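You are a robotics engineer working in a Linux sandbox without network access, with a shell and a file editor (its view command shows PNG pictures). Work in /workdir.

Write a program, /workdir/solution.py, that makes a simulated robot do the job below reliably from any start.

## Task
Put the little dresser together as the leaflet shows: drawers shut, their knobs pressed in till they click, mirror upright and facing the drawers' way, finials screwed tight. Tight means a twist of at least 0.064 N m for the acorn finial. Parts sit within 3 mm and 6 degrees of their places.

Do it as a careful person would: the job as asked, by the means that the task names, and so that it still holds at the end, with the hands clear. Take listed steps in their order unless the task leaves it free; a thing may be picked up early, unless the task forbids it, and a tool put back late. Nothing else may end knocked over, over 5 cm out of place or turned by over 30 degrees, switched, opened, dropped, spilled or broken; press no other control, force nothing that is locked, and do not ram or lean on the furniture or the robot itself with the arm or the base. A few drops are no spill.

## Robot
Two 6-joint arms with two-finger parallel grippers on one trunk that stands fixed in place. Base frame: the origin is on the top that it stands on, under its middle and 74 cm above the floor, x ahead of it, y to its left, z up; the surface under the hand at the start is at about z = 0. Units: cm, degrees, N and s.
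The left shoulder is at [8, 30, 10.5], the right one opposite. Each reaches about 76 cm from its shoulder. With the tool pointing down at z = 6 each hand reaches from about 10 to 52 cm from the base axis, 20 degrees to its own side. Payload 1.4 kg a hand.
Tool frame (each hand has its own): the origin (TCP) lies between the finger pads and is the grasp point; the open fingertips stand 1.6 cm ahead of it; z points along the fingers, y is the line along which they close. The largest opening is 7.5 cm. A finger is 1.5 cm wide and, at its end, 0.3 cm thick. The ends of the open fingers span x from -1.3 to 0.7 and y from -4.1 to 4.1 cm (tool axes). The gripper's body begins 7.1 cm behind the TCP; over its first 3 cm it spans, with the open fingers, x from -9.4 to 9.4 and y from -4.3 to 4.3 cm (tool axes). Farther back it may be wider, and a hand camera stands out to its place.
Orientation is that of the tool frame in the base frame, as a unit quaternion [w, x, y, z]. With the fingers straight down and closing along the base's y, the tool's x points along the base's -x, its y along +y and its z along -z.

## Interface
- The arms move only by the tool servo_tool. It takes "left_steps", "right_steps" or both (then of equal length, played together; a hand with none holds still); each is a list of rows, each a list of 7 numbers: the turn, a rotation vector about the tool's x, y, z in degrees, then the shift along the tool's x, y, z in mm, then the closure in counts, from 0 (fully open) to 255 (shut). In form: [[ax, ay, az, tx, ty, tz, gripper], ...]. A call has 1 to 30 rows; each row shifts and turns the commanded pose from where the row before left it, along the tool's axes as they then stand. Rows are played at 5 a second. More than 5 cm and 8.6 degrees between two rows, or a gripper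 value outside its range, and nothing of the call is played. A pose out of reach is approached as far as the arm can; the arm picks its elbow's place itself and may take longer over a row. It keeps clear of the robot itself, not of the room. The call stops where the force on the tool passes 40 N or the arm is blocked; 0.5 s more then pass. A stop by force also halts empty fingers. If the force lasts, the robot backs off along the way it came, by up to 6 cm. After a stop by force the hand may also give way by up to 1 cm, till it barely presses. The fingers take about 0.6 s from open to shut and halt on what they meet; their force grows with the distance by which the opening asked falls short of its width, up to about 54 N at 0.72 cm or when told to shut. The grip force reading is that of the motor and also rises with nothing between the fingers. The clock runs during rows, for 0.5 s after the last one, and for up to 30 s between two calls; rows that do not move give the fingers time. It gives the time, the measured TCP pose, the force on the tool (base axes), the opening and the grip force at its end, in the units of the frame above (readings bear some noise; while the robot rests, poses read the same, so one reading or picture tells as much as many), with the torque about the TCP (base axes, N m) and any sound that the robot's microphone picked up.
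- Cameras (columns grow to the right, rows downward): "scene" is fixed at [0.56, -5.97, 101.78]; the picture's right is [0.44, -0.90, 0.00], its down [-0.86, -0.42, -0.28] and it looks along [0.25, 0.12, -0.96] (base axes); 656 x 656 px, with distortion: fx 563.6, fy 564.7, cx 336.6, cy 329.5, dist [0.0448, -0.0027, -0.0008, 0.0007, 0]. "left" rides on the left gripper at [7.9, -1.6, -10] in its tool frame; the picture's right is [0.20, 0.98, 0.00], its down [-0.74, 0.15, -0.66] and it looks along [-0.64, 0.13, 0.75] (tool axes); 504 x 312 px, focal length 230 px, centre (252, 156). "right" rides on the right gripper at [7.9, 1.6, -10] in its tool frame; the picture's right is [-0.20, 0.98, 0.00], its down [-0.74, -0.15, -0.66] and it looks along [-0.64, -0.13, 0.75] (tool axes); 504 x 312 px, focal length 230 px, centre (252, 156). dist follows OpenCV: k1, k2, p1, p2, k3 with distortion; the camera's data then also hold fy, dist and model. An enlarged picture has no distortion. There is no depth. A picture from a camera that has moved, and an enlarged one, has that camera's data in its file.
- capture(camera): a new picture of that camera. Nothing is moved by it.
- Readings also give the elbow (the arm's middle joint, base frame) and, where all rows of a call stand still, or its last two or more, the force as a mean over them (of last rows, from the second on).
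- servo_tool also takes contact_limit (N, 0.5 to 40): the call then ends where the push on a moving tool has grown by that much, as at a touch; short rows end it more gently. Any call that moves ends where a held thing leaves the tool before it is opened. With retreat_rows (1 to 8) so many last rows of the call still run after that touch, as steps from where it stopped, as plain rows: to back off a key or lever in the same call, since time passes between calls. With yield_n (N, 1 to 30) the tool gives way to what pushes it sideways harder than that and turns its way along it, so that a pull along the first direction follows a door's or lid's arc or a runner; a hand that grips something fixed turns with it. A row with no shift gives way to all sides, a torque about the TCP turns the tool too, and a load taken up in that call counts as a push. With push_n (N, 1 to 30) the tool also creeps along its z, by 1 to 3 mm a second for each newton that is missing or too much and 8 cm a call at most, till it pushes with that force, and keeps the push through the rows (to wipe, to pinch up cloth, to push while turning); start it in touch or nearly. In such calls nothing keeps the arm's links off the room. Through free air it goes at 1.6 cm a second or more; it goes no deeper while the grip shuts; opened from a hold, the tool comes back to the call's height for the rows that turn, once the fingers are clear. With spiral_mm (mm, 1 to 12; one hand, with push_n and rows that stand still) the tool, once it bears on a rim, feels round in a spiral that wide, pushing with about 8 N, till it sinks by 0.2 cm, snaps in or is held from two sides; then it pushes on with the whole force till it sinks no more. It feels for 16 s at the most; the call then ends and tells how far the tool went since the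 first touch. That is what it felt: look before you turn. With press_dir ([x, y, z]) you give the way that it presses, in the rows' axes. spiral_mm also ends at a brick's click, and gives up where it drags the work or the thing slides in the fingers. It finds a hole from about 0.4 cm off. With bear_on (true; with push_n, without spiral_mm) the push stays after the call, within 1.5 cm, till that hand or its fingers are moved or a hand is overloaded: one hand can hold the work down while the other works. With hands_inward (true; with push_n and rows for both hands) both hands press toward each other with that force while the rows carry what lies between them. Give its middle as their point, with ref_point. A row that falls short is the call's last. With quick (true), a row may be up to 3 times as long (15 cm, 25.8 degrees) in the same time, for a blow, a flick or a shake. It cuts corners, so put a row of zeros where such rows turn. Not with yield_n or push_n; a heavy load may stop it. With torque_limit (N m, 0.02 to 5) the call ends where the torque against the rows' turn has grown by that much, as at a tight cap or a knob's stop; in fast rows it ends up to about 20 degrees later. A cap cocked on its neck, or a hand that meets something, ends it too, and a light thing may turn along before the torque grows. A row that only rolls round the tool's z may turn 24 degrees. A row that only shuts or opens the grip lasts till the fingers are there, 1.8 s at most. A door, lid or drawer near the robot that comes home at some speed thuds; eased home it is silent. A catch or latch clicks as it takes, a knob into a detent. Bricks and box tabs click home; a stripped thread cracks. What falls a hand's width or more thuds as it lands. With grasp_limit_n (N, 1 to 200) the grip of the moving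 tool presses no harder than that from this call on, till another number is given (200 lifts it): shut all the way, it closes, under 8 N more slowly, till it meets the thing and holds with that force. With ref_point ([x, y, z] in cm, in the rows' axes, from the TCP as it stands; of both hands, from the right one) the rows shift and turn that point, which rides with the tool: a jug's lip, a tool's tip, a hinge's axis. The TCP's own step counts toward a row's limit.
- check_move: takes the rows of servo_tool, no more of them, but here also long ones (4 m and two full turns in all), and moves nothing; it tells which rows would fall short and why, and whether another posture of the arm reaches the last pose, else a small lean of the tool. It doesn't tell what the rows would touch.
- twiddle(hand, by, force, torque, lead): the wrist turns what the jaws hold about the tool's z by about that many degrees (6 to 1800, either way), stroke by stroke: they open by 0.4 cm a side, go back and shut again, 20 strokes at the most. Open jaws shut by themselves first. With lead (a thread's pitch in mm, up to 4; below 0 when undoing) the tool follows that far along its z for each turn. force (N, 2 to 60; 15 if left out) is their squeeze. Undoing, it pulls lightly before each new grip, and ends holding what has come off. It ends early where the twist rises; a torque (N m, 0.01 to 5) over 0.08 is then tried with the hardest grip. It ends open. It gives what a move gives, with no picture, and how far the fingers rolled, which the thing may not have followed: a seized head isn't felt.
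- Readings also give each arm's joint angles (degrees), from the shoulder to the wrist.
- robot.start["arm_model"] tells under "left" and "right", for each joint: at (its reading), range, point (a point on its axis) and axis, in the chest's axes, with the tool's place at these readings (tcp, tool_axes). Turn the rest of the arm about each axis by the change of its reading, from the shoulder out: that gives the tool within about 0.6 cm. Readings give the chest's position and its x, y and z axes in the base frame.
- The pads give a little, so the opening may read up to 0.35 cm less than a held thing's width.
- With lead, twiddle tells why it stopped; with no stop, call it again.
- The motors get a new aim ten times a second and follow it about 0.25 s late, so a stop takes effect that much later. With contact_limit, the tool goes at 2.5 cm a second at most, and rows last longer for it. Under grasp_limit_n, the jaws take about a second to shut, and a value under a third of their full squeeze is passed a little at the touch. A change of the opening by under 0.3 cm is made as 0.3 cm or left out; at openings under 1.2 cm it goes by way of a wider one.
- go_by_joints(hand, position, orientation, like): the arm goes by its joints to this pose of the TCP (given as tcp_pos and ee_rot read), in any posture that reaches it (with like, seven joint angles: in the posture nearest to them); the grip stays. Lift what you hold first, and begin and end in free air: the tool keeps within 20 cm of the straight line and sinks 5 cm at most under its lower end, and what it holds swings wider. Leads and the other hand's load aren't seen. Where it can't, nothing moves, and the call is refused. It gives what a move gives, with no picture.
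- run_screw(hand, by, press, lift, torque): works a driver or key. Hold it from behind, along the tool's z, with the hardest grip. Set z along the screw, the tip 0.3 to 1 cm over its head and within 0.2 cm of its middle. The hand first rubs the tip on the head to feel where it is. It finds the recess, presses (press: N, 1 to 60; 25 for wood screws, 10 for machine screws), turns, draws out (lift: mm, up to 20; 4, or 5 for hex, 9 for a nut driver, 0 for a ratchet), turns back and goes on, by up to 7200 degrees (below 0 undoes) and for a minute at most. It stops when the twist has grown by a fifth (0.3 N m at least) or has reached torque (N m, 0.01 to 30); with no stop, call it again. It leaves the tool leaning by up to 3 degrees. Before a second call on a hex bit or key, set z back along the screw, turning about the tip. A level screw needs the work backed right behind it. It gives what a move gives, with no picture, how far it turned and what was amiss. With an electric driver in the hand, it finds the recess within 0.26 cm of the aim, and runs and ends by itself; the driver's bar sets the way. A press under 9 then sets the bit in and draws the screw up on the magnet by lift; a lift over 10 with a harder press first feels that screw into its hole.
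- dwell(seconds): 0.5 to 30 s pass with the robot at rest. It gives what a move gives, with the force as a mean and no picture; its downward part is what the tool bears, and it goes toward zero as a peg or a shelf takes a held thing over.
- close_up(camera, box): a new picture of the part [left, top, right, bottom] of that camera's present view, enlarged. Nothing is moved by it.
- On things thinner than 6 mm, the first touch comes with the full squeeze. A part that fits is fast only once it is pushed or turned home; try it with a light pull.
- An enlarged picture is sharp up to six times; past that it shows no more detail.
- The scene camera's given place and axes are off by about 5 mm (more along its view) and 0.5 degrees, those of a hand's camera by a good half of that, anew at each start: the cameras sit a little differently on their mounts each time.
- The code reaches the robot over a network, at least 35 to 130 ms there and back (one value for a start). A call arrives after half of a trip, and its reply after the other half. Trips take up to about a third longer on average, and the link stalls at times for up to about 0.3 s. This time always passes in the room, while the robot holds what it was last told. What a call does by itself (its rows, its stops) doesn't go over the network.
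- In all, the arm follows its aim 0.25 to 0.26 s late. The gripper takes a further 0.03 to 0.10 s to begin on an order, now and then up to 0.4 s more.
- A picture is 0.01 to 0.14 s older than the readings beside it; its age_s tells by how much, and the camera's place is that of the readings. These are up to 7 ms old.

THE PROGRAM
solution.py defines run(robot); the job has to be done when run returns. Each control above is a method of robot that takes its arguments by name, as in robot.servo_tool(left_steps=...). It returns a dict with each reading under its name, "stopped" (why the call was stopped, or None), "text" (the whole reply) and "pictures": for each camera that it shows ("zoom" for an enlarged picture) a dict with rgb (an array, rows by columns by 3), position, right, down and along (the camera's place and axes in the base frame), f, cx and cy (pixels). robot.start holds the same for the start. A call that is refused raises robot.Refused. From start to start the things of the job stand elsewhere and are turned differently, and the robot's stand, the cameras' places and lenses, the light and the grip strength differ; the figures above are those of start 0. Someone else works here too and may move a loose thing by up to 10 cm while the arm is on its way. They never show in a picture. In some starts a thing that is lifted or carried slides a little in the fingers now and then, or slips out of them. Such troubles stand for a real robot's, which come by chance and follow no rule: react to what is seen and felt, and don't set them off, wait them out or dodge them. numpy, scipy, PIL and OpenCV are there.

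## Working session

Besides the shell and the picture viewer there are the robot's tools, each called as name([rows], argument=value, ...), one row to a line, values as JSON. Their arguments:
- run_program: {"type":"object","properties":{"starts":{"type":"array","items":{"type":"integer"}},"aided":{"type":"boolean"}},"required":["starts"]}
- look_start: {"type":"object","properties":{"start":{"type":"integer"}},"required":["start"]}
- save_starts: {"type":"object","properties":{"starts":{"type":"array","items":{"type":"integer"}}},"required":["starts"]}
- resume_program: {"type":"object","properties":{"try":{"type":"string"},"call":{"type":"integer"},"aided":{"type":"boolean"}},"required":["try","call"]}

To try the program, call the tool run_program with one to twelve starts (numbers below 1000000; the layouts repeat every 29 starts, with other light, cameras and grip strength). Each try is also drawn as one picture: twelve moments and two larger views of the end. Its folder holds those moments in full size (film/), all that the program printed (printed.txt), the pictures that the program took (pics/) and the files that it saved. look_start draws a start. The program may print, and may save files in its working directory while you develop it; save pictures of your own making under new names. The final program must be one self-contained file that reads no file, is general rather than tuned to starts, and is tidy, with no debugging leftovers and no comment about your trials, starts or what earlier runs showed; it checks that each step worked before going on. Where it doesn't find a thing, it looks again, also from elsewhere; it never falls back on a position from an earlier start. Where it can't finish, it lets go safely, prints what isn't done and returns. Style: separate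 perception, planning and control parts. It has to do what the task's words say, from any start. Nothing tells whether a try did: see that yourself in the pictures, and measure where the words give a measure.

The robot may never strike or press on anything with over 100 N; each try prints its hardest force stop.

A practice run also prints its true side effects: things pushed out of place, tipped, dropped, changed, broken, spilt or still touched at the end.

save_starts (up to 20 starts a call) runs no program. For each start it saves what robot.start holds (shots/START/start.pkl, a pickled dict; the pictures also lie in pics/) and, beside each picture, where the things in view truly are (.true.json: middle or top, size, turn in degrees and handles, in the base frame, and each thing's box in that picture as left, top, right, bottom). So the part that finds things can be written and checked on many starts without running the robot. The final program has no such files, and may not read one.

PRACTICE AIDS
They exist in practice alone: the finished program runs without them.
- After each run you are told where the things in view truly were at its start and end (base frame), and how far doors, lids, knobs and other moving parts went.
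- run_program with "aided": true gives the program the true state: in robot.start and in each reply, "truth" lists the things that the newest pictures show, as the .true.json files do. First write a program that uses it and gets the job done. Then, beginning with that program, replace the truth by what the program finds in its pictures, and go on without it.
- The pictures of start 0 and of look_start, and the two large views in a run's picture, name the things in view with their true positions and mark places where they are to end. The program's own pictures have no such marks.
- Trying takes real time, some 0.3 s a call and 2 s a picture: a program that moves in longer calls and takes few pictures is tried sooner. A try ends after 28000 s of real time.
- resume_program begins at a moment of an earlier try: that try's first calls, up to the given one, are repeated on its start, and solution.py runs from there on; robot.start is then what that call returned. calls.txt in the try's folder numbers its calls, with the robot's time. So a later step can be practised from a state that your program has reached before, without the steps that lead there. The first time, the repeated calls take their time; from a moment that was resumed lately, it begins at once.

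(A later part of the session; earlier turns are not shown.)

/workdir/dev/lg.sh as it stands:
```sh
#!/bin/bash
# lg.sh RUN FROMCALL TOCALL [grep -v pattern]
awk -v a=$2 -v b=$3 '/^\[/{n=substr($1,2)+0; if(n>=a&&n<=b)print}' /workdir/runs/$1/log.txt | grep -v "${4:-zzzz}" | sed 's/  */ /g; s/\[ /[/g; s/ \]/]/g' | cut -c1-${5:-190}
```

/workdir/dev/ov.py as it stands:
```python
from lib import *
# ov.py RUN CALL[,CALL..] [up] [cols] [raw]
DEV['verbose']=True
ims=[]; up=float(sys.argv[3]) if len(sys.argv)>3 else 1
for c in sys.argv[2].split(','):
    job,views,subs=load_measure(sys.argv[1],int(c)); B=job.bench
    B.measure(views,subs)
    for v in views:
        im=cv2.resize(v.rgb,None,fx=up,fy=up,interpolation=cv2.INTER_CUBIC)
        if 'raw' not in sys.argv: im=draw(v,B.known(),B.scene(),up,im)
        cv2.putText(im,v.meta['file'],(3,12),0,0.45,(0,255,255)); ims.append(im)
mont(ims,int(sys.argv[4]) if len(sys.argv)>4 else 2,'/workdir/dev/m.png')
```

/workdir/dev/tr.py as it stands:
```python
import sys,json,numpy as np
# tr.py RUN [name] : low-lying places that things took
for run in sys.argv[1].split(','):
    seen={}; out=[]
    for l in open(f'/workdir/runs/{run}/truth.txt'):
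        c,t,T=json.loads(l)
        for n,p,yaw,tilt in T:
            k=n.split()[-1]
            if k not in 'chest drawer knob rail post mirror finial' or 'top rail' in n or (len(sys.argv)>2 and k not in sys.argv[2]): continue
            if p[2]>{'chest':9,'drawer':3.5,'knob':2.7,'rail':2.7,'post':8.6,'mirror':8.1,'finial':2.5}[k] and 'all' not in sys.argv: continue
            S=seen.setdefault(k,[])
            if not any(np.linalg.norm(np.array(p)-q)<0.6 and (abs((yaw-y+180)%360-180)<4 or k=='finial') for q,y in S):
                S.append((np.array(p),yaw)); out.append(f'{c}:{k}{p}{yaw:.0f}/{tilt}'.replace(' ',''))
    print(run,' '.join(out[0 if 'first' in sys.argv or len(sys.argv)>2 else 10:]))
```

```bash
cd /workdir; grep -h -A1 -E "gap (left|right) 0 (54|45|30|20) -> " runs/046_start*/log.txt | grep -E "gap|glide" | paste - - | grep "glide" | sed 's/  */ /g; s/\[ /[/g; s/ \]/]/g' | awk '{ $2=""; print }' | sed 's/\[[0-9]* [0-9]*s\] glide [a-z]* //' | cut -c1-190 | head -150
```

```text
[18  gap left 0 45 -> 3.0 44.3 want [9.25 15.24 -19.58 4.44 -0.08 -9.64] left [0.06 0.71 -0.79 -0.69 0.25 0.51] err [0.53 -0.26 -0.12]
[34  gap left 0 30 -> 1.45 27.9 want [0. -0.92 -3.01 3.93 0. -0.] left [-0.19 0.18 0.05 0.05 -0.02 0.08] err [-0.07 0. -0.04]
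[98  gap left 0 30 -> 1.48 27.3 want [0. -1.14 -2.44 3.58 0. -0.] left [0.01 -0.81 0.18 -0.32 0.1 -0.03] err [0.12 -0.01 0.24]
[169  gap left 0 54 -> 1.85 53.6 want [-0. -1.05 -3.26 4.32 0. 0.] left [-0.04 -0.3 -0.45 -0.03 -0.01 -0.04] err [0.2 0.09 0.41]
[242  gap left 0 30 -> 1.88 26.2 want [-0. -1.34 -2.49 3.83 0. 0.] left [0.1 -0.06 -0.04 0.13 0. -0.01] err [-0.03 0.02 0.04]
[273  gap left 0 54 -> 1.85 54.0 want [-0. -1. -3.27 4.28 0. 0.] left [0.26 0.41 -0.24 -0.31 -0.08 0.03] err [0.12 0.15 0.11]
[328  gap right 0 54 -> 0.72 54.0 want [-0. -1.12 -2.74 3.86 0. 0.] left [0.19 0.08 0.17 -0.24 -0.12 -0.12] err [-0.03 0.04 -0.1]
[381  gap right 0 54 -> 1.5 54.6 want [-0. 0.42 -3.59 3.17 0. 0.] left [-0.21 -0.5 -0.2 0.01 -0.05 -0.] err [0.1 -0.04 0.26]
[427  gap right 0 54 -> 1.5 53.9 want [0. 0.59 -3.68 3.09 0. -0.] left [0.24 -0.66 -0.18 -0.08 -0.03 -0.14] err [0.01 0.05 0.22]
[481  gap right 0 45 -> 1.18 44.6 want [-0. -0.07 -3.34 3.41 -0. 0.] left [0.01 -0.05 -0.48 0.33 -0.02 -0.01] err [0.05 -0. 0.23]
[23  gap right 0 45 -> 2.98 50.2 want [-14.78 10.24 -15.08 4.86 0.17 131.81] left [0.15 -0.11 -0.29 -0.53 0.54 0.71] err [0.15 0.43 0.12]
[40  gap left 0 30 -> 1.47 27.0 want [-0. -1.13 -2.75 3.88 0. 0.] left [-0.1 -0.05 -0.05 -0.22 -0.01 0.1] err [0.08 -0.1 0.02]
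[133  gap left 0 30 -> 1.47 27.2 want [-0. -1. -2.36 3.36 0. 0.] left [0.02 0.19 -0.48 0.39 -0.09 -0.01] err [0.07 -0.05 0.1]
[196  gap left 0 54 -> 1.84 49.9 want [0. -1.8 -2.89 4.69 -0. 0.] left [-0.01 1.09 -0.55 0.03 0.04 -0.01] err [0.15 0.04 -0.08]
[255  gap left 0 30 -> 1.88 28.4 want [0. -1.17 -2.6 3.77 0. 0.] left [-0.01 0.12 -0.12 -0.09 0. -0.12] err [0.09 0.02 0.]
[282  gap left 0 54 -> 1.84 50.3 want [0. -2.03 -2.95 4.98 -0. -0.] left [0.23 0.57 -0.2 0.05 -0.28 -0.13] err [0.02 0.04 -0.09]
[328  gap right 0 54 -> 0.72 49.9 want [0. -1.06 -2.64 3.69 -0. 0.] left [-0. 0.01 -0.13 0.02 -0.02 -0.31] err [0.04 0.01 0.06]
[383  gap right 0 54 -> 1.51 50.4 want [-0. 0.16 -3.49 3.33 0. 0.] left [0.08 -1. -0.21 0.53 -0. -0.11] err [-0.2 -0.04 0.38]
[440  gap right 0 54 -> 1.51 49.8 want [0. 0.27 -3.57 3.3 0. 0.] left [-0. -0.2 0.12 -0.17 -0. 0.19] err [0.03 -0. -0.]
[487  gap right 0 45 -> 1.17 50.3 want [0. 0.08 -3.5 3.42 0. -0.] left [0.07 0.09 0. -0.28 -0.01 0.11] err [0.11 0.03 -0.05]
[773  gap right 0 20 -> 2.28 16.5 want [-0. -1.43 -2.18 3.61 0. 0.] left [-0.09 0.27 0.26 -0.42 -0.01 -0.03] err [-0.03 -0.03 -0.21]
[946  gap right 0 20 -> 2.28 17.2 want [0. -1.08 -2.2 3.28 0. -0.] left [0.05 -0.95 0.5 -0.51 0.03 0.04] err [-0.02 0.06 0.32]
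[1104  gap right 0 20 -> 2.29 18.9 want [0. -1.08 -2.19 3.28 0. 0.] left [-0.04 -1.07 0.5 -0.52 0.13 -0.06] err [0. 0.06 0.38]
[34  gap left 0 45 -> 2.98 46.7 want [12.84 -33.11 44.87 -12.22 -0.07 -168.09] left [-0.29 -0.21 -0.26 0.54 -0.91 -0.89] err [-0.32 -0.31 0.14]
[51  gap left 0 45 -> 2.98 43.5 want [1.9 10.6 -14.76 4.23 -0.11 -27.34] left [-0.35 -0.1 0.09 -0.37 -0.59 -0.78] err [-0.07 -0.4 -0.03]
[67  gap left 0 30 -> 1.46 27.6 want [-0. -1.1 -2.79 3.9 0. 0.] left [-0.18 0.32 -0.09 0.05 0.11 0.08] err [-0.01 -0.02 -0.03]
[132  gap left 0 30 -> 1.46 26.4 want [0. -0.97 -2.46 3.43 -0. -0.] left [0.02 -0.14 0.34 -0.3 0.11 -0.01] err [-0.02 0.06 -0.08]
[198  gap left 0 54 -> 1.83 50.9 want [-0. -1.66 -2.98 4.64 -0. 0.] left [0.01 0.23 -0.1 -0.34 0.09 0.07] err [0.14 0.06 0.06]
[248  gap left 0 30 -> 1.86 29.1 want [-0. -1.15 -2.65 3.81 -0. 0.] left [-0.07 -0.06 0.19 -0.12 0.14 -0.01] err [-0.04 0.01 -0.06]
[277  gap left 0 54 -> 1.83 51.6 want [0. -1.62 -3. 4.62 -0. 0.] left [0.02 0.2 -0.43 -0.07 0.08 -0.05] err [0.2 0.08 0.23]
[327  gap right 0 54 -> 0.71 51.1 want [0. -1.11 -2.68 3.79 0. -0.] left [0.08 -0.15 -0.04 0.2 -0.01 -0.1] err [-0.06 0.02 0.07]
[379  gap right 0 54 -> 1.52 51.3 want [0. 0.35 -3.56 3.22 -0. -0.] left [-0.03 -0.77 0.01 -0.11 0.02 -0.08] err [-0. -0. 0.24]
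[436  gap left 0 54 -> 1.52 51.3 want [0. -1.52 -1.72 3.23 0. -0.] left [0.02 -1.45 -0.1 0.36 0.07 0.03] err [0. 0.09 1.27]
[88  gap right 0 30 -> 2.25 29.7 want [-0. -1.08 -2.18 3.26 -0. 0.] left [0.08 -1.02 0.31 -0.53 0.02 -0.05] err [0.08 0.15 0.42]
[110  gap left 0 45 -> 2.99 42.4 want [14.64 1.46 -2.12 0.87 -0.4 63.91] left [0.41 -0.2 -0.15 -0.85 0.12 1.34] err [0.51 -0.02 0.1]
[127  gap left 0 45 -> 2.99 42.4 want [0.83 1.5 -2.05 0.56 -0.01 1.39] left [0.4 0.53 -0.93 -0.19 -0.03 0.68] err [0.46 -0.06 0.06]
[143  gap left 0 30 -> 1.46 29.5 want [-0. -0.97 -2.98 3.95 0. 0.] left [-0.05 0.82 0. -0.14 -0.14 0.08] err [-0.05 -0.04 -0.16]
[208  gap left 0 30 -> 1.48 28.6 want [-0. -1.11 -2.42 3.52 0. 0.] left [0.03 -0.33 0.34 -0.44 0.02 -0.04] err [0.03 0.01 -0.01]
[281  gap left 0 54 -> 1.84 59.7 want [-0. -1.55 -3.01 4.56 0. 0.] left [-0.07 0.55 -0.05 0.09 0.07 -0.12] err [-0.05 -0.03 -0.19]
[338  gap left 0 30 -> 1.87 29.3 want [-0. -1.17 -2.67 3.84 0. 0.] left [0.01 0.02 0.12 -0.14 0.12 0.1] err [-0.02 0.03 -0.05]
[367  gap left 0 54 -> 1.84 60.1 want [-0. -1.69 -3.06 4.75 0. -0.] left [-0.03 0.15 -0.19 -0.15 0.02 -0.08] err [0.11 0.06 0.11]
[416  gap right 0 54 -> 0.7 59.8 want [-0. -1.11 -2.67 3.78 0. 0.] left [0.07 0.06 -0.38 0.42 -0.03 0.01] err [0.01 0.03 0.14]
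[468  gap right 0 54 -> 1.51 60.5 want [-0. 0.46 -3.64 3.18 -0. 0.] left [0.06 -0.04 -0.79 0.54 -0.09 0.03] err [0.03 0.02 0.38]
[543  gap right 0 54 -> 1.51 60.0 want [0. 0.46 -3.64 3.18 -0. -0.] left [-0.35 -0.74 0.06 0.02 0.11 0.25] err [0. -0.08 0.17]
[593  gap right 0 45 -> 1.17 37.9 want [-0. -0.03 -3.37 3.41 -0. -0.] left [-0.02 -0.03 -0.5 0.22 -0.02 0.11] err [0.11 -0.01 0.23]
[77  glide left want [6.73 12.25 -15.71 3.52 -0.04 -6.97] left [0.4 0.49 -0.28 -1.51 0.59 0.76] err [0.78 -0.05 -0.2] [92 198s] gap left 0 45 -> 2.99 42.7
[93  glide left want [1.17 2.32 -3.17 0.93 -0.04 0.41] left [0.41 0.61 -0.75 -0.66 0.41 0.25] err [0.66 -0.01 -0.05] [108 212s] gap left 0 45 -> 2.99 42.7
[109  glide left want [0.88 1.77 -2.44 0.79 -0.08 -0.19] left [0.5 -0.07 0.23 -1.29 0.16 0.72] err [0.48 0.07 -0.1] [124 227s] gap left 0 45 -> 2.99 42.9
[125  glide left want [0.72 1.53 -2.11 0.69 -0.06 0.48] left [0.36 0.49 -0.78 -0.2 -0.13 0.31] err [0.41 -0.07 0.01] [140 244s] gap left 0 30 -> 1.46 30.6
[141  glide left want [0. -1.02 -2.94 3.96 -0. -0.] left [-0.07 1.19 -0.46 0.03 -0.02 -0.04] err [0.1 -0.08 -0.04] [210 352s] gap left 0 30 -> 1.48 28.4
[211  glide left want [-0. -1.09 -2.41 3.5 -0. 0.] left [-0.01 0.34 -0.03 -0.09 -0.02 -0.02] err [0.02 -0.02 -0.14] [279 449s] gap left 0 54 -> 1.84 59.6
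[280  glide left want [-0. -1.83 -3.01 4.84 0. 0.] left [-0.05 0.39 0.1 -0.61 -0.07 0.03] err [0.12 0.02 -0.05] [332 532s] gap left 0 30 -> 1.87 29.7
[333  glide left want [0. -1.25 -2.51 3.76 -0. -0.] left [0.09 -0.35 0.49 0.06 0.11 -0.01] err [-0.27 -0.03 -0.05] [358 566s] gap left 0 54 -> 1.84 60.1
[359  glide left want [-0. -1.85 -3.01 4.86 -0. 0.] left [0.06 0.98 -0.33 -0.09 -0.07 0.01] err [0.07 0.05 -0.12] [407 649s] gap right 0 54 -> 0.7 59.7
[408  glide right want [-0. -1.15 -2.62 3.77 0. 0.] left [0.06 -0.31 0.22 -0.23 -0.02 -0.08] err [-0.01 0.02 0.03] [460 733s] gap right 0 54 -> 1.51 59.8
[461  glide right want [0. 0.42 -3.6 3.18 0. -0.] left [-0.04 -0.91 -0.44 0.57 0.01 0.02] err [-0.12 -0.08 0.49] [510 815s] gap right 0 54 -> 1.51 60.2
[511  glide right want [0. 0.41 -3.61 3.2 -0. -0.] left [0.07 -0.51 -0.24 -0.03 -0.1 -0.08] err [0.05 0.01 0.24] [564 889s] gap right 0 45 -> 1.17 44.6
[565  glide right want [0. -0.08 -3.33 3.4 0. 0.] left [-0.02 -0.15 -0.47 0.32 -0.02 0.01] err [0.05 -0.01 0.28] [650 1018s] gap right 0 20 -> 2.0 17.5
[682  gap right 0 20 -> 2.27 16.8 want [0. -2.27 -1.79 4.06 0. -0.] left [0.01 -0.17 0.15 -0.28 -0.09 -0.] err [0.02 -0.03 -0.07]
[40  glide right want [-0. -1.82 -2.35 4.17 0. 0.] left [-0.11 0.02 -0.69 0.27 -0.07 0.07] err [0.29 0.12 0.33] [82 163s] gap right 0 30 -> 2.25 25.9
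[83  glide right want [-0. -1.28 -2.44 3.72 0. 0.] left [-0.14 -0.17 0.18 -0.24 -0.01 0.06] err [0.08 -0.01 -0.01] [105 198s] gap left 0 45 -> 2.99 44.3
[107  glide left want [14.87 23.55 -31.9 8.38 0.21 -88.08] left [-0.13 0.54 -0.39 0.56 -0.13 -1.36] err [-0.03 -0.04 -0.17] [122 221s] gap left 0 30 -> 1.48 27.1
[123  glide left want [0. -0.97 -2.86 3.83 -0. 0.] left [0.03 0.52 0.13 -0.08 -0.09 -0.03] err [-0.06 0.04 -0.19] [197 346s] gap left 0 30 -> 1.48 28.1
[198  glide left want [0. -0.99 -2.38 3.37 -0. 0.] left [0.12 -0.31 -0.41 0.1 0. -0.02] err [0.21 -0.04 0.3] [261 437s] gap left 0 54 -> 1.84 54.3
[262  glide left want [-0. -1.46 -3.08 4.54 -0. 0.] left [-0.11 0.63 -0.78 0.63 0.02 -0.01] err [0.07 -0.04 0.14] [320 521s] gap left 0 30 -> 1.87 26.4
[321  glide left want [0. -1.13 -2.71 3.84 -0. -0.] left [0.01 -0.29 0.16 -0.27 0.02 -0.02] err [0.05 0.01 -0.] [350 556s] gap left 0 54 -> 1.85 53.7
[351  glide left want [-0. -1.45 -3.09 4.55 0. 0.] left [0.01 0.19 -0.57 0.36 -0.01 -0.02] err [0.11 0.01 0.22] [399 629s] gap right 0 54 -> 0.72 53.7
[400  glide right want [0. -1.14 -2.66 3.8 -0. 0.] left [0.09 0.36 -0.13 0.09 -0.02 0.01] err [-0.01 0.03 -0.07] [451 710s] gap right 0 54 -> 1.51 54.0
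[452  glide right want [0. 0.27 -3.54 3.27 -0. -0.] left [0.08 -0.19 -0.46 0.24 -0.03 -0.09] err [0.04 0.03 0.26] [507 794s] gap right 0 54 -> 1.53 54.1
[508  glide right want [0. 1.56 -3.86 2.3 -0. -0.] left [0.18 -0.26 0.03 -0.08 -0.12 -0.15] err [-0. 0.03 0.06] [555 877s] gap left 0 45 -> 1.19 41.9
[556  glide left want [0. 0.28 -3.88 3.61 -0. 0.] left [0.02 -0.71 -0.96 0.36 -0.03 0.09] err [0.05 -0.06 1.32] [31 79s] gap right 0 30 -> 2.32 31.2
[32  glide right want [0. -1.46 -2.51 3.97 -0. 0.] left [0.11 -0.8 -0. -0.06 -0.03 -0.09] err [0.07 0.12 0.36] [57 118s] gap right 0 45 -> 3.0 44.0
[59  glide right want [-13.91 8.98 -12.6 3.5 -0.17 108.07] left [-0.1 -0.26 0.18 0.07 0.04 1.5] err [0.07 -0.11 0.09] [92 171s] gap left 0 30 -> 1.48 26.6
[93  glide left want [-0. -0.94 -2.9 3.84 0. 0.] left [-0.02 -0.69 0.07 -0.23 0.03 -0.] err [0.11 -0.06 0.14] [239 372s] gap left 0 30 -> 1.48 26.0
[240  glide left want [0. -0.9 -2.44 3.34 0. -0.] left [0.01 -0.41 0.18 -0.09 0.01 -0.01] err [-0.02 0.02 0.13] [321 483s] gap left 0 54 -> 1.84 52.9
[322  glide left want [-0. -2.02 -2.92 4.95 0. 0.] left [0.11 0.05 -0.08 0.07 0. -0.02] err [0.01 0.05 0.02] [380 571s] gap left 0 30 -> 1.84 31.0
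[381  glide left want [0. -1.16 -2.6 3.76 -0. -0.] left [-0.11 0.03 -0.19 -0.14 0.01 -0.] err [0.16 -0.03 0.05] [407 603s] gap left 0 54 -> 1.84 53.2
[408  glide left want [0. -2.05 -2.93 4.99 -0. -0.] left [0.05 0.58 -0.51 0.39 0.02 -0.03] err [0.05 0.04 0.01] [464 681s] gap right 0 54 -> 0.72 53.2
[465  glide right want [0. -1.1 -2.65 3.75 0. -0.] left [-0.01 -0.23 -0.33 0.01 -0.01 0.] err [0.2 0.03 0.23] [516 763s] gap right 0 54 -> 1.52 53.3
[517  glide right want [0. 0.23 -3.52 3.29 -0. -0.] left [-0.01 -0.07 -0.3 0.04 -0. -0.01] err [0.09 0.01 0.17] [563 841s] gap left 0 54 -> 1.52 53.0
[564  glide left want [0. -1.35 -1.72 3.08 0. -0.] left [0.01 -1.23 -0.04 0.22 0. -0.06] err [-0.01 0.08 1.14] [607 912s] gap left 0 54 -> 1.48 52.8
[608  glide left want [0. -1.16 -1.9 3.06 0. -0.] left [-0.09 -1.01 -0.23 0.19 -0.01 -0.05] err [-0.09 -0.02 1.09] [681 1030s] gap left 0 54 -> 1.52 53.2
[682  glide left want [0. -1.54 -1.49 3.03 0. 0.] left [-0.08 -0.9 0.19 -0.24 -0.11 0.05] err [-0.15 0.04 0.81] [731 1116s] gap right 0 45 -> 1.16 41.1
[732  glide right want [-0. 0. -3.41 3.41 0. 0.] left [-0.01 0.03 -0.16 -0.21 -0.01 -0.32] err [0.12 -0.01 0.05] [18 38s] gap right 0 45 -> 2.99 43.4
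[20  glide right want [-14.6 0.24 -0.36 0.17 -0.12 115.97] left [-0.33 -0.12 -0.08 0.29 -0.39 1.35] err [0.23 -0.32 0.15] [35 64s] gap left 0 30 -> 1.48 27.1
[36  glide left want [0. -1.16 -2.58 3.75 0. -0.] left [-0.1 -0.08 -0.19 -0.44 -0.01 -0.] err [0.22 -0.21 0.07] [106 164s] gap left 0 30 -> 1.46 31.4
[107  glide left want [0. -0.85 -2.39 3.24 -0. 0.] left [0.02 -0.72 -0.19 0.16 0.11 -0.01] err [0.1 0. 0.46] [178 270s] gap left 0 54 -> 1.96 53.1
[179  glide left want [-0. -2.38 -2.69 5.07 -0. 0.] left [0.12 -0.36 -1.72 -0.36 -0.59 -0.23] err [1.06 0.02 1.4] [209 311s] gap left 0 54 -> 1.84 52.7
[210  glide left want [-0. -2.21 -2.82 5.02 -0. -0.] left [-0.08 0.49 -0.67 0.45 0.03 -0.05] err [0.13 -0.01 0.12] [263 395s] gap left 0 30 -> 1.87 26.9
[264  glide left want [0. -1.16 -2.5 3.67 -0. 0.] left [0.01 -0.12 0.5 -0.5 -0.01 0.] err [-0.05 -0.01 -0.17] [288 422s] gap left 0 54 -> 1.85 52.6
[289  glide left want [0. -2.27 -2.79 5.06 0. 0.] left [0.05 0.68 -0.88 1.01 -0.1 -0.02] err [0.03 0. 0.03] [347 502s] gap right 0 54 -> 0.72 52.5
[348  glide right want [0. -1.03 -2.5 3.53 0. 0.] left [0.09 -0.06 0.27 -0.61 0.03 0.02] err [0.1 0.07 -0.08] [402 588s] gap right 0 54 -> 1.51 52.9
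[403  glide right want [0. 0.01 -3.42 3.41 -0. -0.] left [-0.2 -0.02 -0.18 0.22 0.14 0.32] err [0.03 -0.04 0.1] [451 669s] gap right 0 54 -> 1.51 53.2
[452  glide right want [0. 0.11 -3.49 3.38 0. 0.] left [-0.21 -0.51 -0.01 0.17 0.12 0.22] err [-0.06 -0.05 0.18] [495 728s] gap right 0 45 -> 1.17 40.6
[496  glide right want [0. 0.28 -3.79 3.51 -0. 0.] left [-0.13 0.17 -0.23 0.22 -0.02 0.01] err [0.03 -0.08 0.] [581 850s] gap right 0 20 -> 2.27 15.6
[582  glide right want [0. -1.83 -1.93 3.77 -0. -0.] left [-0.15 0.41 -0.35 0.11 -0.13 0.11] err [0.07 -0.12 -0.02] [785 1265s] gap left 0 20 -> 2.3 15.5
[833  gap right 0 20 -> 2.27 15.9 want [-0. -1.63 -1.84 3.48 -0. -0.] left [-0.11 0. 0.4 -0.12 0.02 -0.23] err [-0.16 0.09 -0.1]
[17  gap left 0 45 -> 2.99 40.6 want [1.89 12.21 -17.45 5.45 -0.2 -9.41] left [0.19 0.89 -0.83 -0.24 -0.02 -0.09] err [0.41 -0.18 -0.24]
[33  gap left 0 30 -> 1.46 31.3 want [0. -1.16 -2.61 3.76 -0. 0.] left [-0.02 -0.01 0.13 -0.36 -0.01 0.1] err [0.05 -0.06 -0.07]
[105  gap left 0 30 -> 1.46 30.4 want [-0. -0.9 -2.35 3.25 0. 0.] left [-0.01 -0.02 -0.77 0.25 -0.1 -0.01] err [0.27 -0.16 0.31]
[172  gap left 0 54 -> 1.84 57.7 want [-0. -2.23 -2.72 4.95 -0. 0.] left [-0.21 -0.09 -0.06 0.67 0. -0.01] err [-0.18 -0.12 -0.1]
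[234  gap left 0 30 -> 1.87 28.4 want [-0. -1.12 -2.52 3.64 -0. 0.] left [0.2 0.13 -0.5 0.14 0.01 -0.02] err [0.19 0.09 0.14]
[260  gap left 0 54 -> 1.96 57.9 want [0. -2.25 -2.71 4.96 0. -0.] left [-0.23 -0.1 -1.67 -1.13 -0.45 -0.14] err [1.26 -0.11 1.43]
[290  gap left 0 54 -> 1.96 57.9 want [0. -1.96 -2.81 4.77 -0. -0.] left [-0.07 -0.66 -1.67 -0.61 -0.36 0.03] err [1.15 -0.03 1.49]
[320  gap left 0 54 -> 1.96 58.3 want [-0. -1.95 -2.9 4.85 0. 0.] left [-0.39 -0.79 -1.47 -0.81 0.04 0.04] err [1.13 -0.07 1.45]
[345  gap left 0 54 -> 1.96 57.9 want [-0. -1.73 -3.02 4.76 0. 0.] left [0.13 -0.11 -1.63 -1.12 -0.14 -0.06] err [1.18 0.09 1.38]
[17  gap left 0 45 -> 2.96 40.8 want [-10.97 29.98 -40.66 11.03 -0.29 -147.99] left [-0.32 0.87 -0.59 0.15 -1.02 -0.39] err [-0.28 -0.52 -0.43]
[34  gap left 0 45 -> 3.0 41.6 want [0.92 10.67 -13.76 3. 0.08 -23.16] left [-0.43 -0.09 0.12 -0.4 0.11 -0.77] err [0.06 -0.27 -0.01]
[50  gap left 0 30 -> 1.48 30.2 want [0. -0.99 -2.95 3.95 0. -0.] left [-0.07 0.68 -0.41 0.09 -0.07 0.16] err [0.07 -0.09 0.03]
[192  gap left 0 30 -> 1.44 30.1 want [-0. -1.03 -2.46 3.49 -0. 0.] left [0.01 0.03 -0.19 -0.27 -0.02 -0.01] err [0.2 -0.06 0.05]
[301  gap left 0 30 -> 1.44 31.0 want [0. -0.98 -2.96 3.95 -0. -0.] left [0.02 0.2 0.01 0.17 -0.07 -0.02] err [-0.09 0.04 -0.04]
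[357  gap left 0 30 -> 1.44 31.1 want [-0. -0.96 -2.98 3.94 0. -0.] left [-0.13 0.21 -0.53 0.18 -0.11 0.11] err [0.12 -0.14 0.17]
[429  gap left 0 54 -> 1.83 58.7 want [0. -1.64 -2.96 4.6 -0. -0.] left [-0.05 0.24 -0.2 0.35 0.05 0.06] err [-0.05 -0.04 -0.04]
[483  gap left 0 30 -> 1.87 28.6 want [0. -1.29 -2.38 3.67 0. 0.] left [0.04 -0.02 0.28 -0.04 0.03 -0.02] err [-0.14 -0.02 -0.08]
[511  gap left 0 54 -> 1.83 58.7 want [0. -1.87 -2.98 4.86 -0. 0.] left [0.16 0.59 -0.59 0.35 0.08 -0.15] err [0.05 0.14 0.08]
[565  gap right 0 54 -> 0.7 58.8 want [0. -1.1 -2.61 3.71 0. -0.] left [0.13 0.25 -0.06 -0.26 0.11 -0.13] err [0.06 0.13 -0.06]
[625  gap left 0 54 -> 1.52 59.1 want [-0. -1.31 -2.36 3.67 0. 0.] left [0.04 -0.9 0.16 -0.03 -0.15 0.] err [-0.06 0.1 0.55]
[669  gap right 0 54 -> 1.52 58.9 want [0. 0.4 -3.62 3.22 -0. -0.] left [0.05 -1.07 0.12 -0.03 -0.04 -0.35] err [-0.11 -0.03 0.24]
[715  gap right 0 45 -> 1.17 44.7 want [0. 0.06 -3.48 3.41 -0. -0.] left [0. -0.04 0.23 -0.41 -0.02 -0.02] err [0.07 0. -0.08]
[35  gap right 0 45 -> 2.98 40.4 want [-21.51 -8.05 11.07 -3.35 -0.26 94.38] left [0.35 -0.18 0.05 -0.25 0.65 1.53] err [-0.2 0.46 0.04]
[55  gap left 0 45 -> 2.99 41.5 want [1.91 -2.9 4.15 -1.13 -0.04 19.12] left [-0.05 0.02 -0.1 -0.03 -0.18 0.99] err [-0.07 -0.11 0.01]
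[71  gap left 0 30 -> 1.46 29.3 want [0. -1.06 -2.89 3.94 0. -0.] left [-0.06 0.48 0.15 -0.54 -0.02 0.05] err [0.08 -0.08 -0.18]
[129  gap left 0 30 -> 1.46 29.0 want [-0. -1.08 -2.43 3.51 0. -0.] left [0.02 0.1 -0.46 0.14 0. -0.02] err [0.19 -0.04 0.14]
[193  gap left 0 54 -> 1.84 59.1 want [-0. -1.81 -3.02 4.84 0. 0.] left [-0.08 0.69 -0.27 -0.05 -0.03 0.19] err [0.08 -0.02 -0.05]
[286  gap left 0 30 -> 1.87 28.9 want [0. -1.17 -2.65 3.82 0. -0.] left [0.01 0.7 -0.31 0.22 -0.02 -0.12] err [0.02 0.01 -0.06]
[314  gap left 0 54 -> 1.84 59.1 want [0. -1.83 -3.03 4.86 -0. -0.] left [0.11 0.99 -0.49 0.48 -0.19 -0.08] err [-0.03 -0.02 -0.15]
[364  gap right 0 54 -> 0.71 58.7 want [0. -1.2 -2.6 3.8 -0. -0.] left [0.01 0.06 -0.26 0.06 -0.11 0.08] err [0.12 0.01 0.08]
[414  gap right 0 54 -> 1.51 59.0 want [-0. 0.38 -3.6 3.22 0. 0.] left [-0.09 -0.71 -0.31 0.2 0.09 0.08] err [-0.02 -0.02 0.4]
[468  gap right 0 54 -> 1.51 59.4 want [-0. 0.23 -3.53 3.3 -0. 0.] left [0.12 -0.11 -0.06 0.34 0.02 -0.03] err [-0.14 0.03 0.05]
[517  gap right 0 45 -> 1.17 44.7 want [0. -0.04 -3.36 3.4 0. -0.] left [-0. -0.1 -0.02 -0.14 0. -0.12] err [0.04 0. 0.06]
[706  gap right 0 20 -> 2.3 16.8 want [0. -2.01 -1.88 3.88 -0. 0.] left [-0.14 0.87 0.34 -0.18 -0.18 0.05] err [0.03 -0.25 -0.24]
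[25  glide right want [0. -1.41 -2.14 3.55 0. -0.] left [-0. -0.97 -0.37 0.27 -0.01 0.01] err [0.14 0.16 0.68] [45 90s] gap right 0 45 -> 2.99 42.8
[47  glide right want [-12.22 1.69 -2.73 1.09 0.22 92.31] left [0.11 0.27 -0.64 0.44 -0.04 1.59] err [0.12 0.06 0.09] [63 122s] gap left 0 45 -> 2.99 42.8
[64  glide left want [-0.72 -4.23 5.52 -1.09 -0.02 9.48] left [-0.21 -0.04 0.19 -0.14 -0.13 1.9] err [0.06 -0.15 -0.05] [80 147s] gap left 0 30 -> 1.48 26.5
[81  glide left want [-0. -1.11 -2.79 3.9 -0. 0.] left [-0.01 -0.16 -0.28 -0.2 -0.01 -0.] err [0.22 -0.11 0.14] [139 240s] gap left 0 30 -> 1.48 27.3
[140  glide left want [-0. -0.94 -2.42 3.37 -0. 0.] left [0.01 -0.29 -0.52 0.07 -0.01 0.09] err [0.27 -0.06 0.35] [201 334s] gap left 0 54 -> 1.83 52.8
[202  glide left want [-0. -2.23 -2.66 4.88 0. 0.] left [0.01 -0.2 0.28 -0.31 0. 0.09] err [-0.02 -0.01 -0.02]
```

```bash
cd /workdir; cat src/20_shapes.py; dev/lg.sh 046_start5 245 296 'review' 210
```

```text
# Every part has x to the side, y to the back and z up as it sits in the dresser; knobs have z along their pin.

def chest_shape():
    depth, body = span(5.635), (-5.635, 5.31)
    pieces = walls(span(7.9), depth, span(6.055), span(0.45, 2.07), (6.6, 7.4), TEAL) + box(span(11.39), depth, (6.08, 6.6), TEAL)
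    pieces += box(span(10.99), body, (1.21, 1.92), TEAL) + box(span(10.99), (4.8, 5.31), (1.92, 6.08), TEAL)
    for xs in ((-10.99, -10.215), span(0.385), (10.215, 10.99)):
        pieces += box(xs, body, (1.92, 6.08), TEAL)
    for x, xs in ((-8.8, (-11.39, -7.9)), (8.8, (7.9, 11.39))):
        hole = span(0.627, x), span(0.627, 2.07)
        pieces += walls(xs, depth, *hole, (6.6, 7.4), TEAL) + walls(span(1.48, x), span(1.48, 2.07), *hole, (7.4, 8.59), TEAL)
    return Shape(pieces)


def drawer_shape():
    pieces = box(span(5.19), (-0.99, 0), span(2.31), CREAM)
    for side in (-1, 1):
        wall = np.array([(4.33, 0), (4.83, 0), (4.83, 9.29), (4.655, 9.63), (4.33, 9.63)]) * (side, 1)
        pieces += prism(wall, 2, -1.97, 1.92, WOOD)
    pieces += box(span(4.33), (0, 0.5), (-1.97, 1.92), WOOD) + box(span(4.33), (9.12, 9.63), (-1.97, 1.57), WOOD)
    pieces += box(span(4.33), (0.5, 9.12), (-1.97, -1.48), FELT)
    return Shape(pieces + lathe([(0.325, 0), (0.325, 4e-3)], DARK, shift(0, -0.99, 0.1) @ turn(EX, 90), 12))


def knob_shape():
    return Shape(lathe([(0.45, -2.28), (1.0, -2.01), (1.0, -1.01), (0.48, -0.71), (0.46, -0.39), (0.66, -0.2), (0.66, 0),
                        (0.27, 0), (0.27, 0.73), (0.18, 0.88)], BRASS))


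def rail_shape():
    pieces, angles = [], np.linspace(0, np.pi, 9)
    for start, end, top in ((-6.0, -4.02, 3.0), (-4.02, -1.56, 3.2), (-1.56, 1.56, 3.5), (1.56, 4.02, 3.2), (4.02, 6.0, 3.0)):
        arc = np.c_[(start + end) / 2 + (end - start) / 2 * np.cos(angles), 1.83 + (top - 1.83) * np.sin(angles)]
        pieces += prism(np.vstack([[(end, 0)], arc, [(start, 0)]]), 1, -0.4, 0.4, CREAM)
    return Shape(pieces)


def post_shape():
    pieces = box(span(0.6), span(0.6), (0, 2.03), WOOD)
    for heights in ((2.03, 4.12), (10.25, 14.45)):
        pieces += box(span(0.79), span(0.79), heights, TEAL)
    pieces += lathe([(0.78, 4.12), (0.48, 4.63), (0.77, 5.42), (0.81, 5.73), (0.7, 7.09), (0.51, 9.3), (0.71, 9.64),
                     (0.53, 9.99), (0.58, 10.25)], TEAL, sides=12, smooth=True)
    pieces += lathe([(0.3, 14.45), (0.3, 15.37), (0.2, 15.5)], STEEL, sides=12)
    pieces += box((0.79, 1.8), span(0.66), (11.36, 11.7), BRASS)
    for side in (-1, 1):
        cheek = np.array([(0.32, 11.7), (0.66, 11.7), (0.75, 12.85), (0.55, 12.85), (0.32, 12.45)]) * (side, 1)
        pieces += prism(cheek, 0, 0.79, 1.8, BRASS)
    return Shape(pieces)


def mirror_shape():
    def arch(inset):
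        angles = np.linspace(0, np.pi, 15)
        top = np.c_[(6.7 - inset) * np.cos(angles), 10.15 + (14.4 - 10.15 - inset) * np.sin(angles)]
        return np.vstack([[(6.7 - inset, inset)], top, [(inset - 6.7, inset)]])

    outer, inner = arch(0), arch(1.18)
    pieces = prism(outer, 1, 0.19, 0.6, WOOD) + prism(inner, 1, -0.03, 0.19, GLASS)
    for i in range(len(outer)):
        pieces += prism([outer[i - 1], outer[i], inner[i], inner[i - 1]], 1, -0.58, 0.19, CREAM)
    for side in (-1, 1):
        pieces += lathe([(0.26, 6.7), (0.26, 7.9)], BRASS, shift(0, -0.04, 7.78) @ turn(EY, 90 * side), 12)
    return Shape(pieces)


def mirror_boxes():
    """Steps that follow the mirror's arch, and its pins."""
    angles = np.linspace(0, np.pi / 2, 11)
    halves, tops = 6.7 * np.cos(angles[:-1] + 0.04), 10.15 + 4.25 * np.sin(angles[1:] - 0.04)
    steps = [((-half, -0.58, low), (half, 0.6, high)) for half, low, high in zip(halves, np.r_[0, tops], tops)]
    return steps + [((-7.9, -0.3, 7.52), (7.9, 0.22, 8.04))]


def finial_shape():
    profile = [(0.91, 0), (0.9, 0.19), (0.68, 0.59), (0.92, 1.22), (1.2, 1.6), (1.2, 2.37), (0.81, 3.0), (0.2, 3.4)]
    return Shape(lathe(profile, CREAM, sides=24, smooth=True) + lathe([(0.34, -4e-3), (0.34, 0)], DARK, sides=12))


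def board_shape():
    pieces = box(span(36.0), span(15.0), (0, 0.6), CORK) + box((14.95, 27.0), (-11.5, -7.5), (0.6, 2.38), WOOD)
    for side in (-1, 1):
        pieces += box(span(5.0, 23.5), (-2.5 + side * 0.51, -2.5 + side * 1.48), (0.6, 1.38), WOOD)
        pieces += box(span(5.0, 23.5), (5.5 + side * 0.67, 5.5 + side * 1.66), (0.6, 2.77), WOOD)
    for y in (0, 8):
        pieces += box(span(1.3, -31.5), span(1.6, y - 8.4), (0.6, 1.39), WOOD)
        for side in (-1, 1):
            pieces += box((side * 0.7 - 31.5, side * 0.95 - 31.5), span(1.52, y - 8.4), (1.39, 1.61), WOOD)
    return Shape(pieces)


def finger_shape(gap):
    """Both fingers and the gripper's body, in the tool's frame."""
    pieces = []
    for side in (-1, 1):
        rings = [[(front, side * (gap / 2 + inner), z), (front, side * (gap / 2 + outer), z),
                  (back, side * (gap / 2 + outer), z), (back, side * (gap / 2 + inner), z)]
                 for z, front, back, inner, outer in ((1.65, 0.5, -0.71, 0.02, 0.31), (-0.94, 0.58, -2.82, 0.06, 0.68),
                                                      (-5.73, 0.54, -6.72, 0.38, 2.69))]
        pieces += [Solid(rings[0], rings[1], DARK), Solid(rings[1], rings[2], DARK)]
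    return Shape(pieces + box((-9.4, 0.7), span(4.6), (-8.0, -4.9), UNKNOWN))
[245 382s] glide left want [0. -1.45 -4.04 5.5 0. -0.] left [-0. -0.43 0.31 -0.52 0.01 -0.01] err [0.09 0.01 0.05]
[246 385s] travel left to [35.33 30.87 8.21] q [-5. 27. -4. -9. 6. -22.] left [-0.03 0.41 0.01 -0.09 0.15 0.08] cpu 0.0
[247 385s] measure 1 knob ev 0.69/85 mv 0.12/1.8 hands 0.32/0.7 0.00/0.0 cpu 0.1
[248 385s] measure 2 knob ev 0.74/318 mv 0.10/1.2 hands 0.02/0.0 0.00/0.0 cpu 0.1
[248 385s] take knob left z [0.78 -0.02 -0.63] x [-0.63 0.01 -0.78] depth 1.42 score 7.61
[249 387s] gap left 3.4 None -> 3.46 0.2
[250 391s] travel left to [30.8 31.5 5.69] q [6. -41. 69. -79. -6. -5.] left [0.55 0.24 0.09 -0.04 -0.94 0.23] cpu 0.0
[254 391s] measure 4 hands 0.08/0.2 0.05/0.1 cpu 0.2
[256 391s] measure 2 knob ev 0.78/224 mv 0.09/2.0 hands 0.02/0.0 0.00/0.0 cpu 0.1
[257 395s] glide left want [0.2 7.9 -1.42 -4.17 -1.14 -0.27] left [-0.12 -0.68 -0.9 0.59 0.15 -0.12] err [0.32 0.03 0.73]
[258 395s] measure 1 knob ev 0.78/160 mv 0.06/0.2 hands 0.01/0.1 0.00/0.0 cpu 0.1
[259 397s] glide left want [-0.93 6.31 -0.98 -6.27 0.92 0.47] left [-0.07 -0.48 0.22 -0.13 0.06 0.19] err [-0.01 -0.03 0.1]
[260 399s] gap left 0 54 -> 1.96 57.9
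[261 401s] glide left want [0. -2.25 -2.71 4.96 0. -0.] left [-0.23 -0.1 -1.67 -1.13 -0.45 -0.14] err [1.26 -0.11 1.43]
[263 403s] gap left 3.56 None -> 3.56 0.2
[264 405s] glide left want [0. -2.96 -4.76 7.71 0. -0.] left [0.12 0.68 -0.27 0.85 -0.11 -0.03] err [-0.22 0. -0.32]
[264 405s] TROUBLE knob 2: the knob would not lift < put_knob fetch pick_up lift
[270 407s] measure 4 hands 0.00/0.0 0.04/0.1 cpu 0.6
[271 415s] travel left to [38.32 31.38 9.05] q [-22. 5. 32. -50. 40. -62.] left [-0.38 -0.03 0.5 -1.24 1.07 -1.08] cpu 0.1
[272 415s] measure 1 knob ev 0.67/92 mv 0.35/2.7 hands 0.22/0.9 0.00/0.0 cpu 0.1
[273 415s] orient knob 0.65 [33.71 31.34 1.77] [1. -0.02 0.01] was [1. -0.03 0.05]
[273 415s] measure 2 knob ev 0.70/394 mv 0.18/2.2 hands 0.09/0.2 0.00/0.0 cpu 0.1
[273 415s] take knob left z [0.74 -0.02 -0.68] x [-0.68 0.02 -0.74] depth 1.42 score 7.45
[274 417s] gap left 3.4 None -> 3.56 0.0
[275 423s] travel left to [29.27 31.53 5.09] q [7. -43. 68. -72. -6. -6.] left [0.37 0.04 -0.43 0.32 -0.6 0.58] cpu 0.1
[279 423s] measure 4 hands 0.30/0.8 0.02/0.0 cpu 0.5
[281 423s] measure 2 knob ev 0.79/214 mv 0.54/4.6 hands 0.37/1.2 0.00/0.0 cpu 0.5
[282 428s] glide left want [-2.25 9.03 -3.66 -2.72 3.43 2.8] left [-0.6 0.04 -0.45 0.56 0.22 -0.36] err [0.03 -0.16 0.14]
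[283 428s] measure 1 knob ev 0.88/174 mv 0.07/1.2 hands 0.17/0.4 0.00/0.0 cpu 0.3
[284 431s] glide left want [-0.93 5.2 0.9 -7. -0.46 -0.81] left [0.14 -0.39 0.55 -0.14 -0.07 -0.59] err [-0.2 0.07 -0.15]
[285 432s] glide left want [0.14 -0.39 0.55 -0.14 -0.07 -0.59] left [-0.16 0.52 0.36 -0.04 -0.14 0.05] err [-0.23 -0.14 -0.44]
[286 433s] glide left want [-0.16 0.52 0.36 -0.04 -0.14 0.05] left [0.26 -0.25 -0.26 -0.06 -0.07 0.07] err [0.18 0.11 0.28]
[287 434s] glide left want [0.26 -0.25 -0.26 -0.06 -0.07 0.07] left [-0.43 0.8 0.6 -0.03 -0.03 0.24] err [-0.38 -0.26 -0.72]
[288 436s] glide left want [-0.43 0.8 0.6 -0.03 -0.03 0.24] left [-0.01 -0.56 -0.23 -0.05 0.04 -0.12] err [0.21 0.03 0.39]
[289 437s] glide left want [-0.01 -0.63 -0.32 0.11 0.04 -0.12] left [-0.23 -0.04 -0.32 0.12 0.15 0.28] err [0.14 -0.07 0.2]
[290 438s] gap left 0 54 -> 1.96 57.9
[291 440s] glide left want [0. -1.96 -2.81 4.77 -0. -0.] left [-0.07 -0.66 -1.67 -0.61 -0.36 0.03] err [1.15 -0.03 1.49]
[293 443s] gap left 3.56 None -> 3.56 0.2
[294 444s] glide left want [-0. -2.57 -4.87 7.45 0. 0.] left [0.06 0.44 -0.28 0.26 -0.04 -0.14] err [0. 0.02 -0.05]
[294 444s] TROUBLE knob 2: the knob would not lift < put_knob fetch pick_up lift
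```

```bash
cd /workdir; python3 dev/tr.py 046_start5 2>&1 | cut -c1-200 | tail -40; dev/lg.sh 046_start5 222 246 'review' 210; cd dev; python3 ov.py 046_start5 256,258,273,283 2 2
```

```text
046_start5 1:finial[30.7,-37.2,1.3]-106/97 18:chest[34.7,-0.3,5.0]-92/1 261:chest[34.0,-0.2,4.9]-91/0 261:knob[34.2,31.2,2.4]-91/87 291:chest[33.3,-0.1,4.9]-90/0 291:rail[30.7,-23.7,2.4]-90/0 291:post
[223 360s] travel left to [26.32 31.33 7.22] q [3. -3. 30. -26. 0. -5.] left [0.79 0.58 -0.83 -0.01 -0.36 -0.46] cpu 0.2
[227 360s] measure 4 hands 0.18/0.4 0.12/0.3 cpu 0.1
[229 360s] measure 2 knob ev 0.60/314 mv 0.10/1.0 hands 0.04/0.1 0.00/0.0 cpu 0.1
[230 363s] glide left want [0.96 0.58 2.78 -4.27 -0.45 -1.47] left [-0.06 -0.08 0.03 0.4 0.16 -0.14] err [-0.18 0.02 0.05]
[231 363s] measure 1 knob ev 0.65/226 mv 0.01/0.5 hands 0.06/0.1 0.00/0.0 cpu 0.1
[232 365s] glide left want [-0.12 1.76 2.87 -3.87 0.11 0.01] left [0.08 0.03 0.09 0.36 -0.11 0.12] err [-0.21 -0.02 -0.02]
[233 366s] glide left want [0.08 0.03 0.09 0.36 -0.11 0.12] left [0.08 0.03 0.09 0.16 0.1 0.02] err [-0.13 0.05 -0.03]
[234 368s] gap left 0 30 -> 1.87 28.4
[235 370s] glide left want [-0. -1.12 -2.52 3.64 -0. 0.] left [0.2 0.13 -0.5 0.14 0.01 -0.02] err [0.19 0.09 0.14]
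[236 371s] glide left want [0.2 -0.87 -3.55 4.2 0.01 -0.02] left [-0.1 0.56 -0.37 -0.21 0.02 -0.03] err [0.25 -0.01 -0.07]
[237 373s] travel left to [34.8 31.58 6.51] q [2. 14. 12. -27. -0. -4.] left [-0.37 -0.1 0.47 -0.43 -0.16 0.35] cpu 0.0
[239 373s] measure 2 knob ev 0.73/421 mv 0.13/0.1 hands 0.13/0.2 0.00/0.0 cpu 0.1
[240 376s] glide left want [-0.53 0.89 3.84 -4.87 -0.26 0.44] left [-0.01 -0.07 -0.23 0.51 0.24 -0.16] err [-0.08 0.07 0.15]
[241 377s] glide left want [-0.01 -0.07 -0.23 0.51 0.24 -0.16] left [-0.01 -0.07 -0.14 0.23 -0.06 -0.07] err [-0.01 -0.02 0.1]
[242 378s] glide left want [-0.01 0.3 0.7 -0.98 -0.06 -0.07] left [-0.01 0.33 -0.2 -0.1 0.03 0.04] err [0.11 0.01 -0.09]
[244 381s] gap left 3.47 None -> 3.46 0.1
[245 382s] glide left want [0. -1.45 -4.04 5.5 0. -0.] left [-0. -0.43 0.31 -0.52 0.01 -0.01] err [0.09 0.01 0.05]
[246 385s] travel left to [35.33 30.87 8.21] q [-5. 27. -4. -9. 6. -22.] left [-0.03 0.41 0.01 -0.09 0.15 0.08] cpu 0.0
[0 0s]   measure 2 knob ev 0.78/224 mv 0.09/2.0 hands 0.02/0.0 0.00/0.0 cpu 0.1
[0 0s]   measure 1 knob ev 0.78/160 mv 0.06/0.2 hands 0.01/0.1 0.00/0.0 cpu 0.1
[0 0s]   measure 2 knob ev 0.70/394 mv 0.18/2.2 hands 0.09/0.2 0.00/0.0 cpu 0.2
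[0 0s]   measure 1 knob ev 0.88/174 mv 0.07/1.2 hands 0.17/0.4 0.00/0.0 cpu 0.5
```

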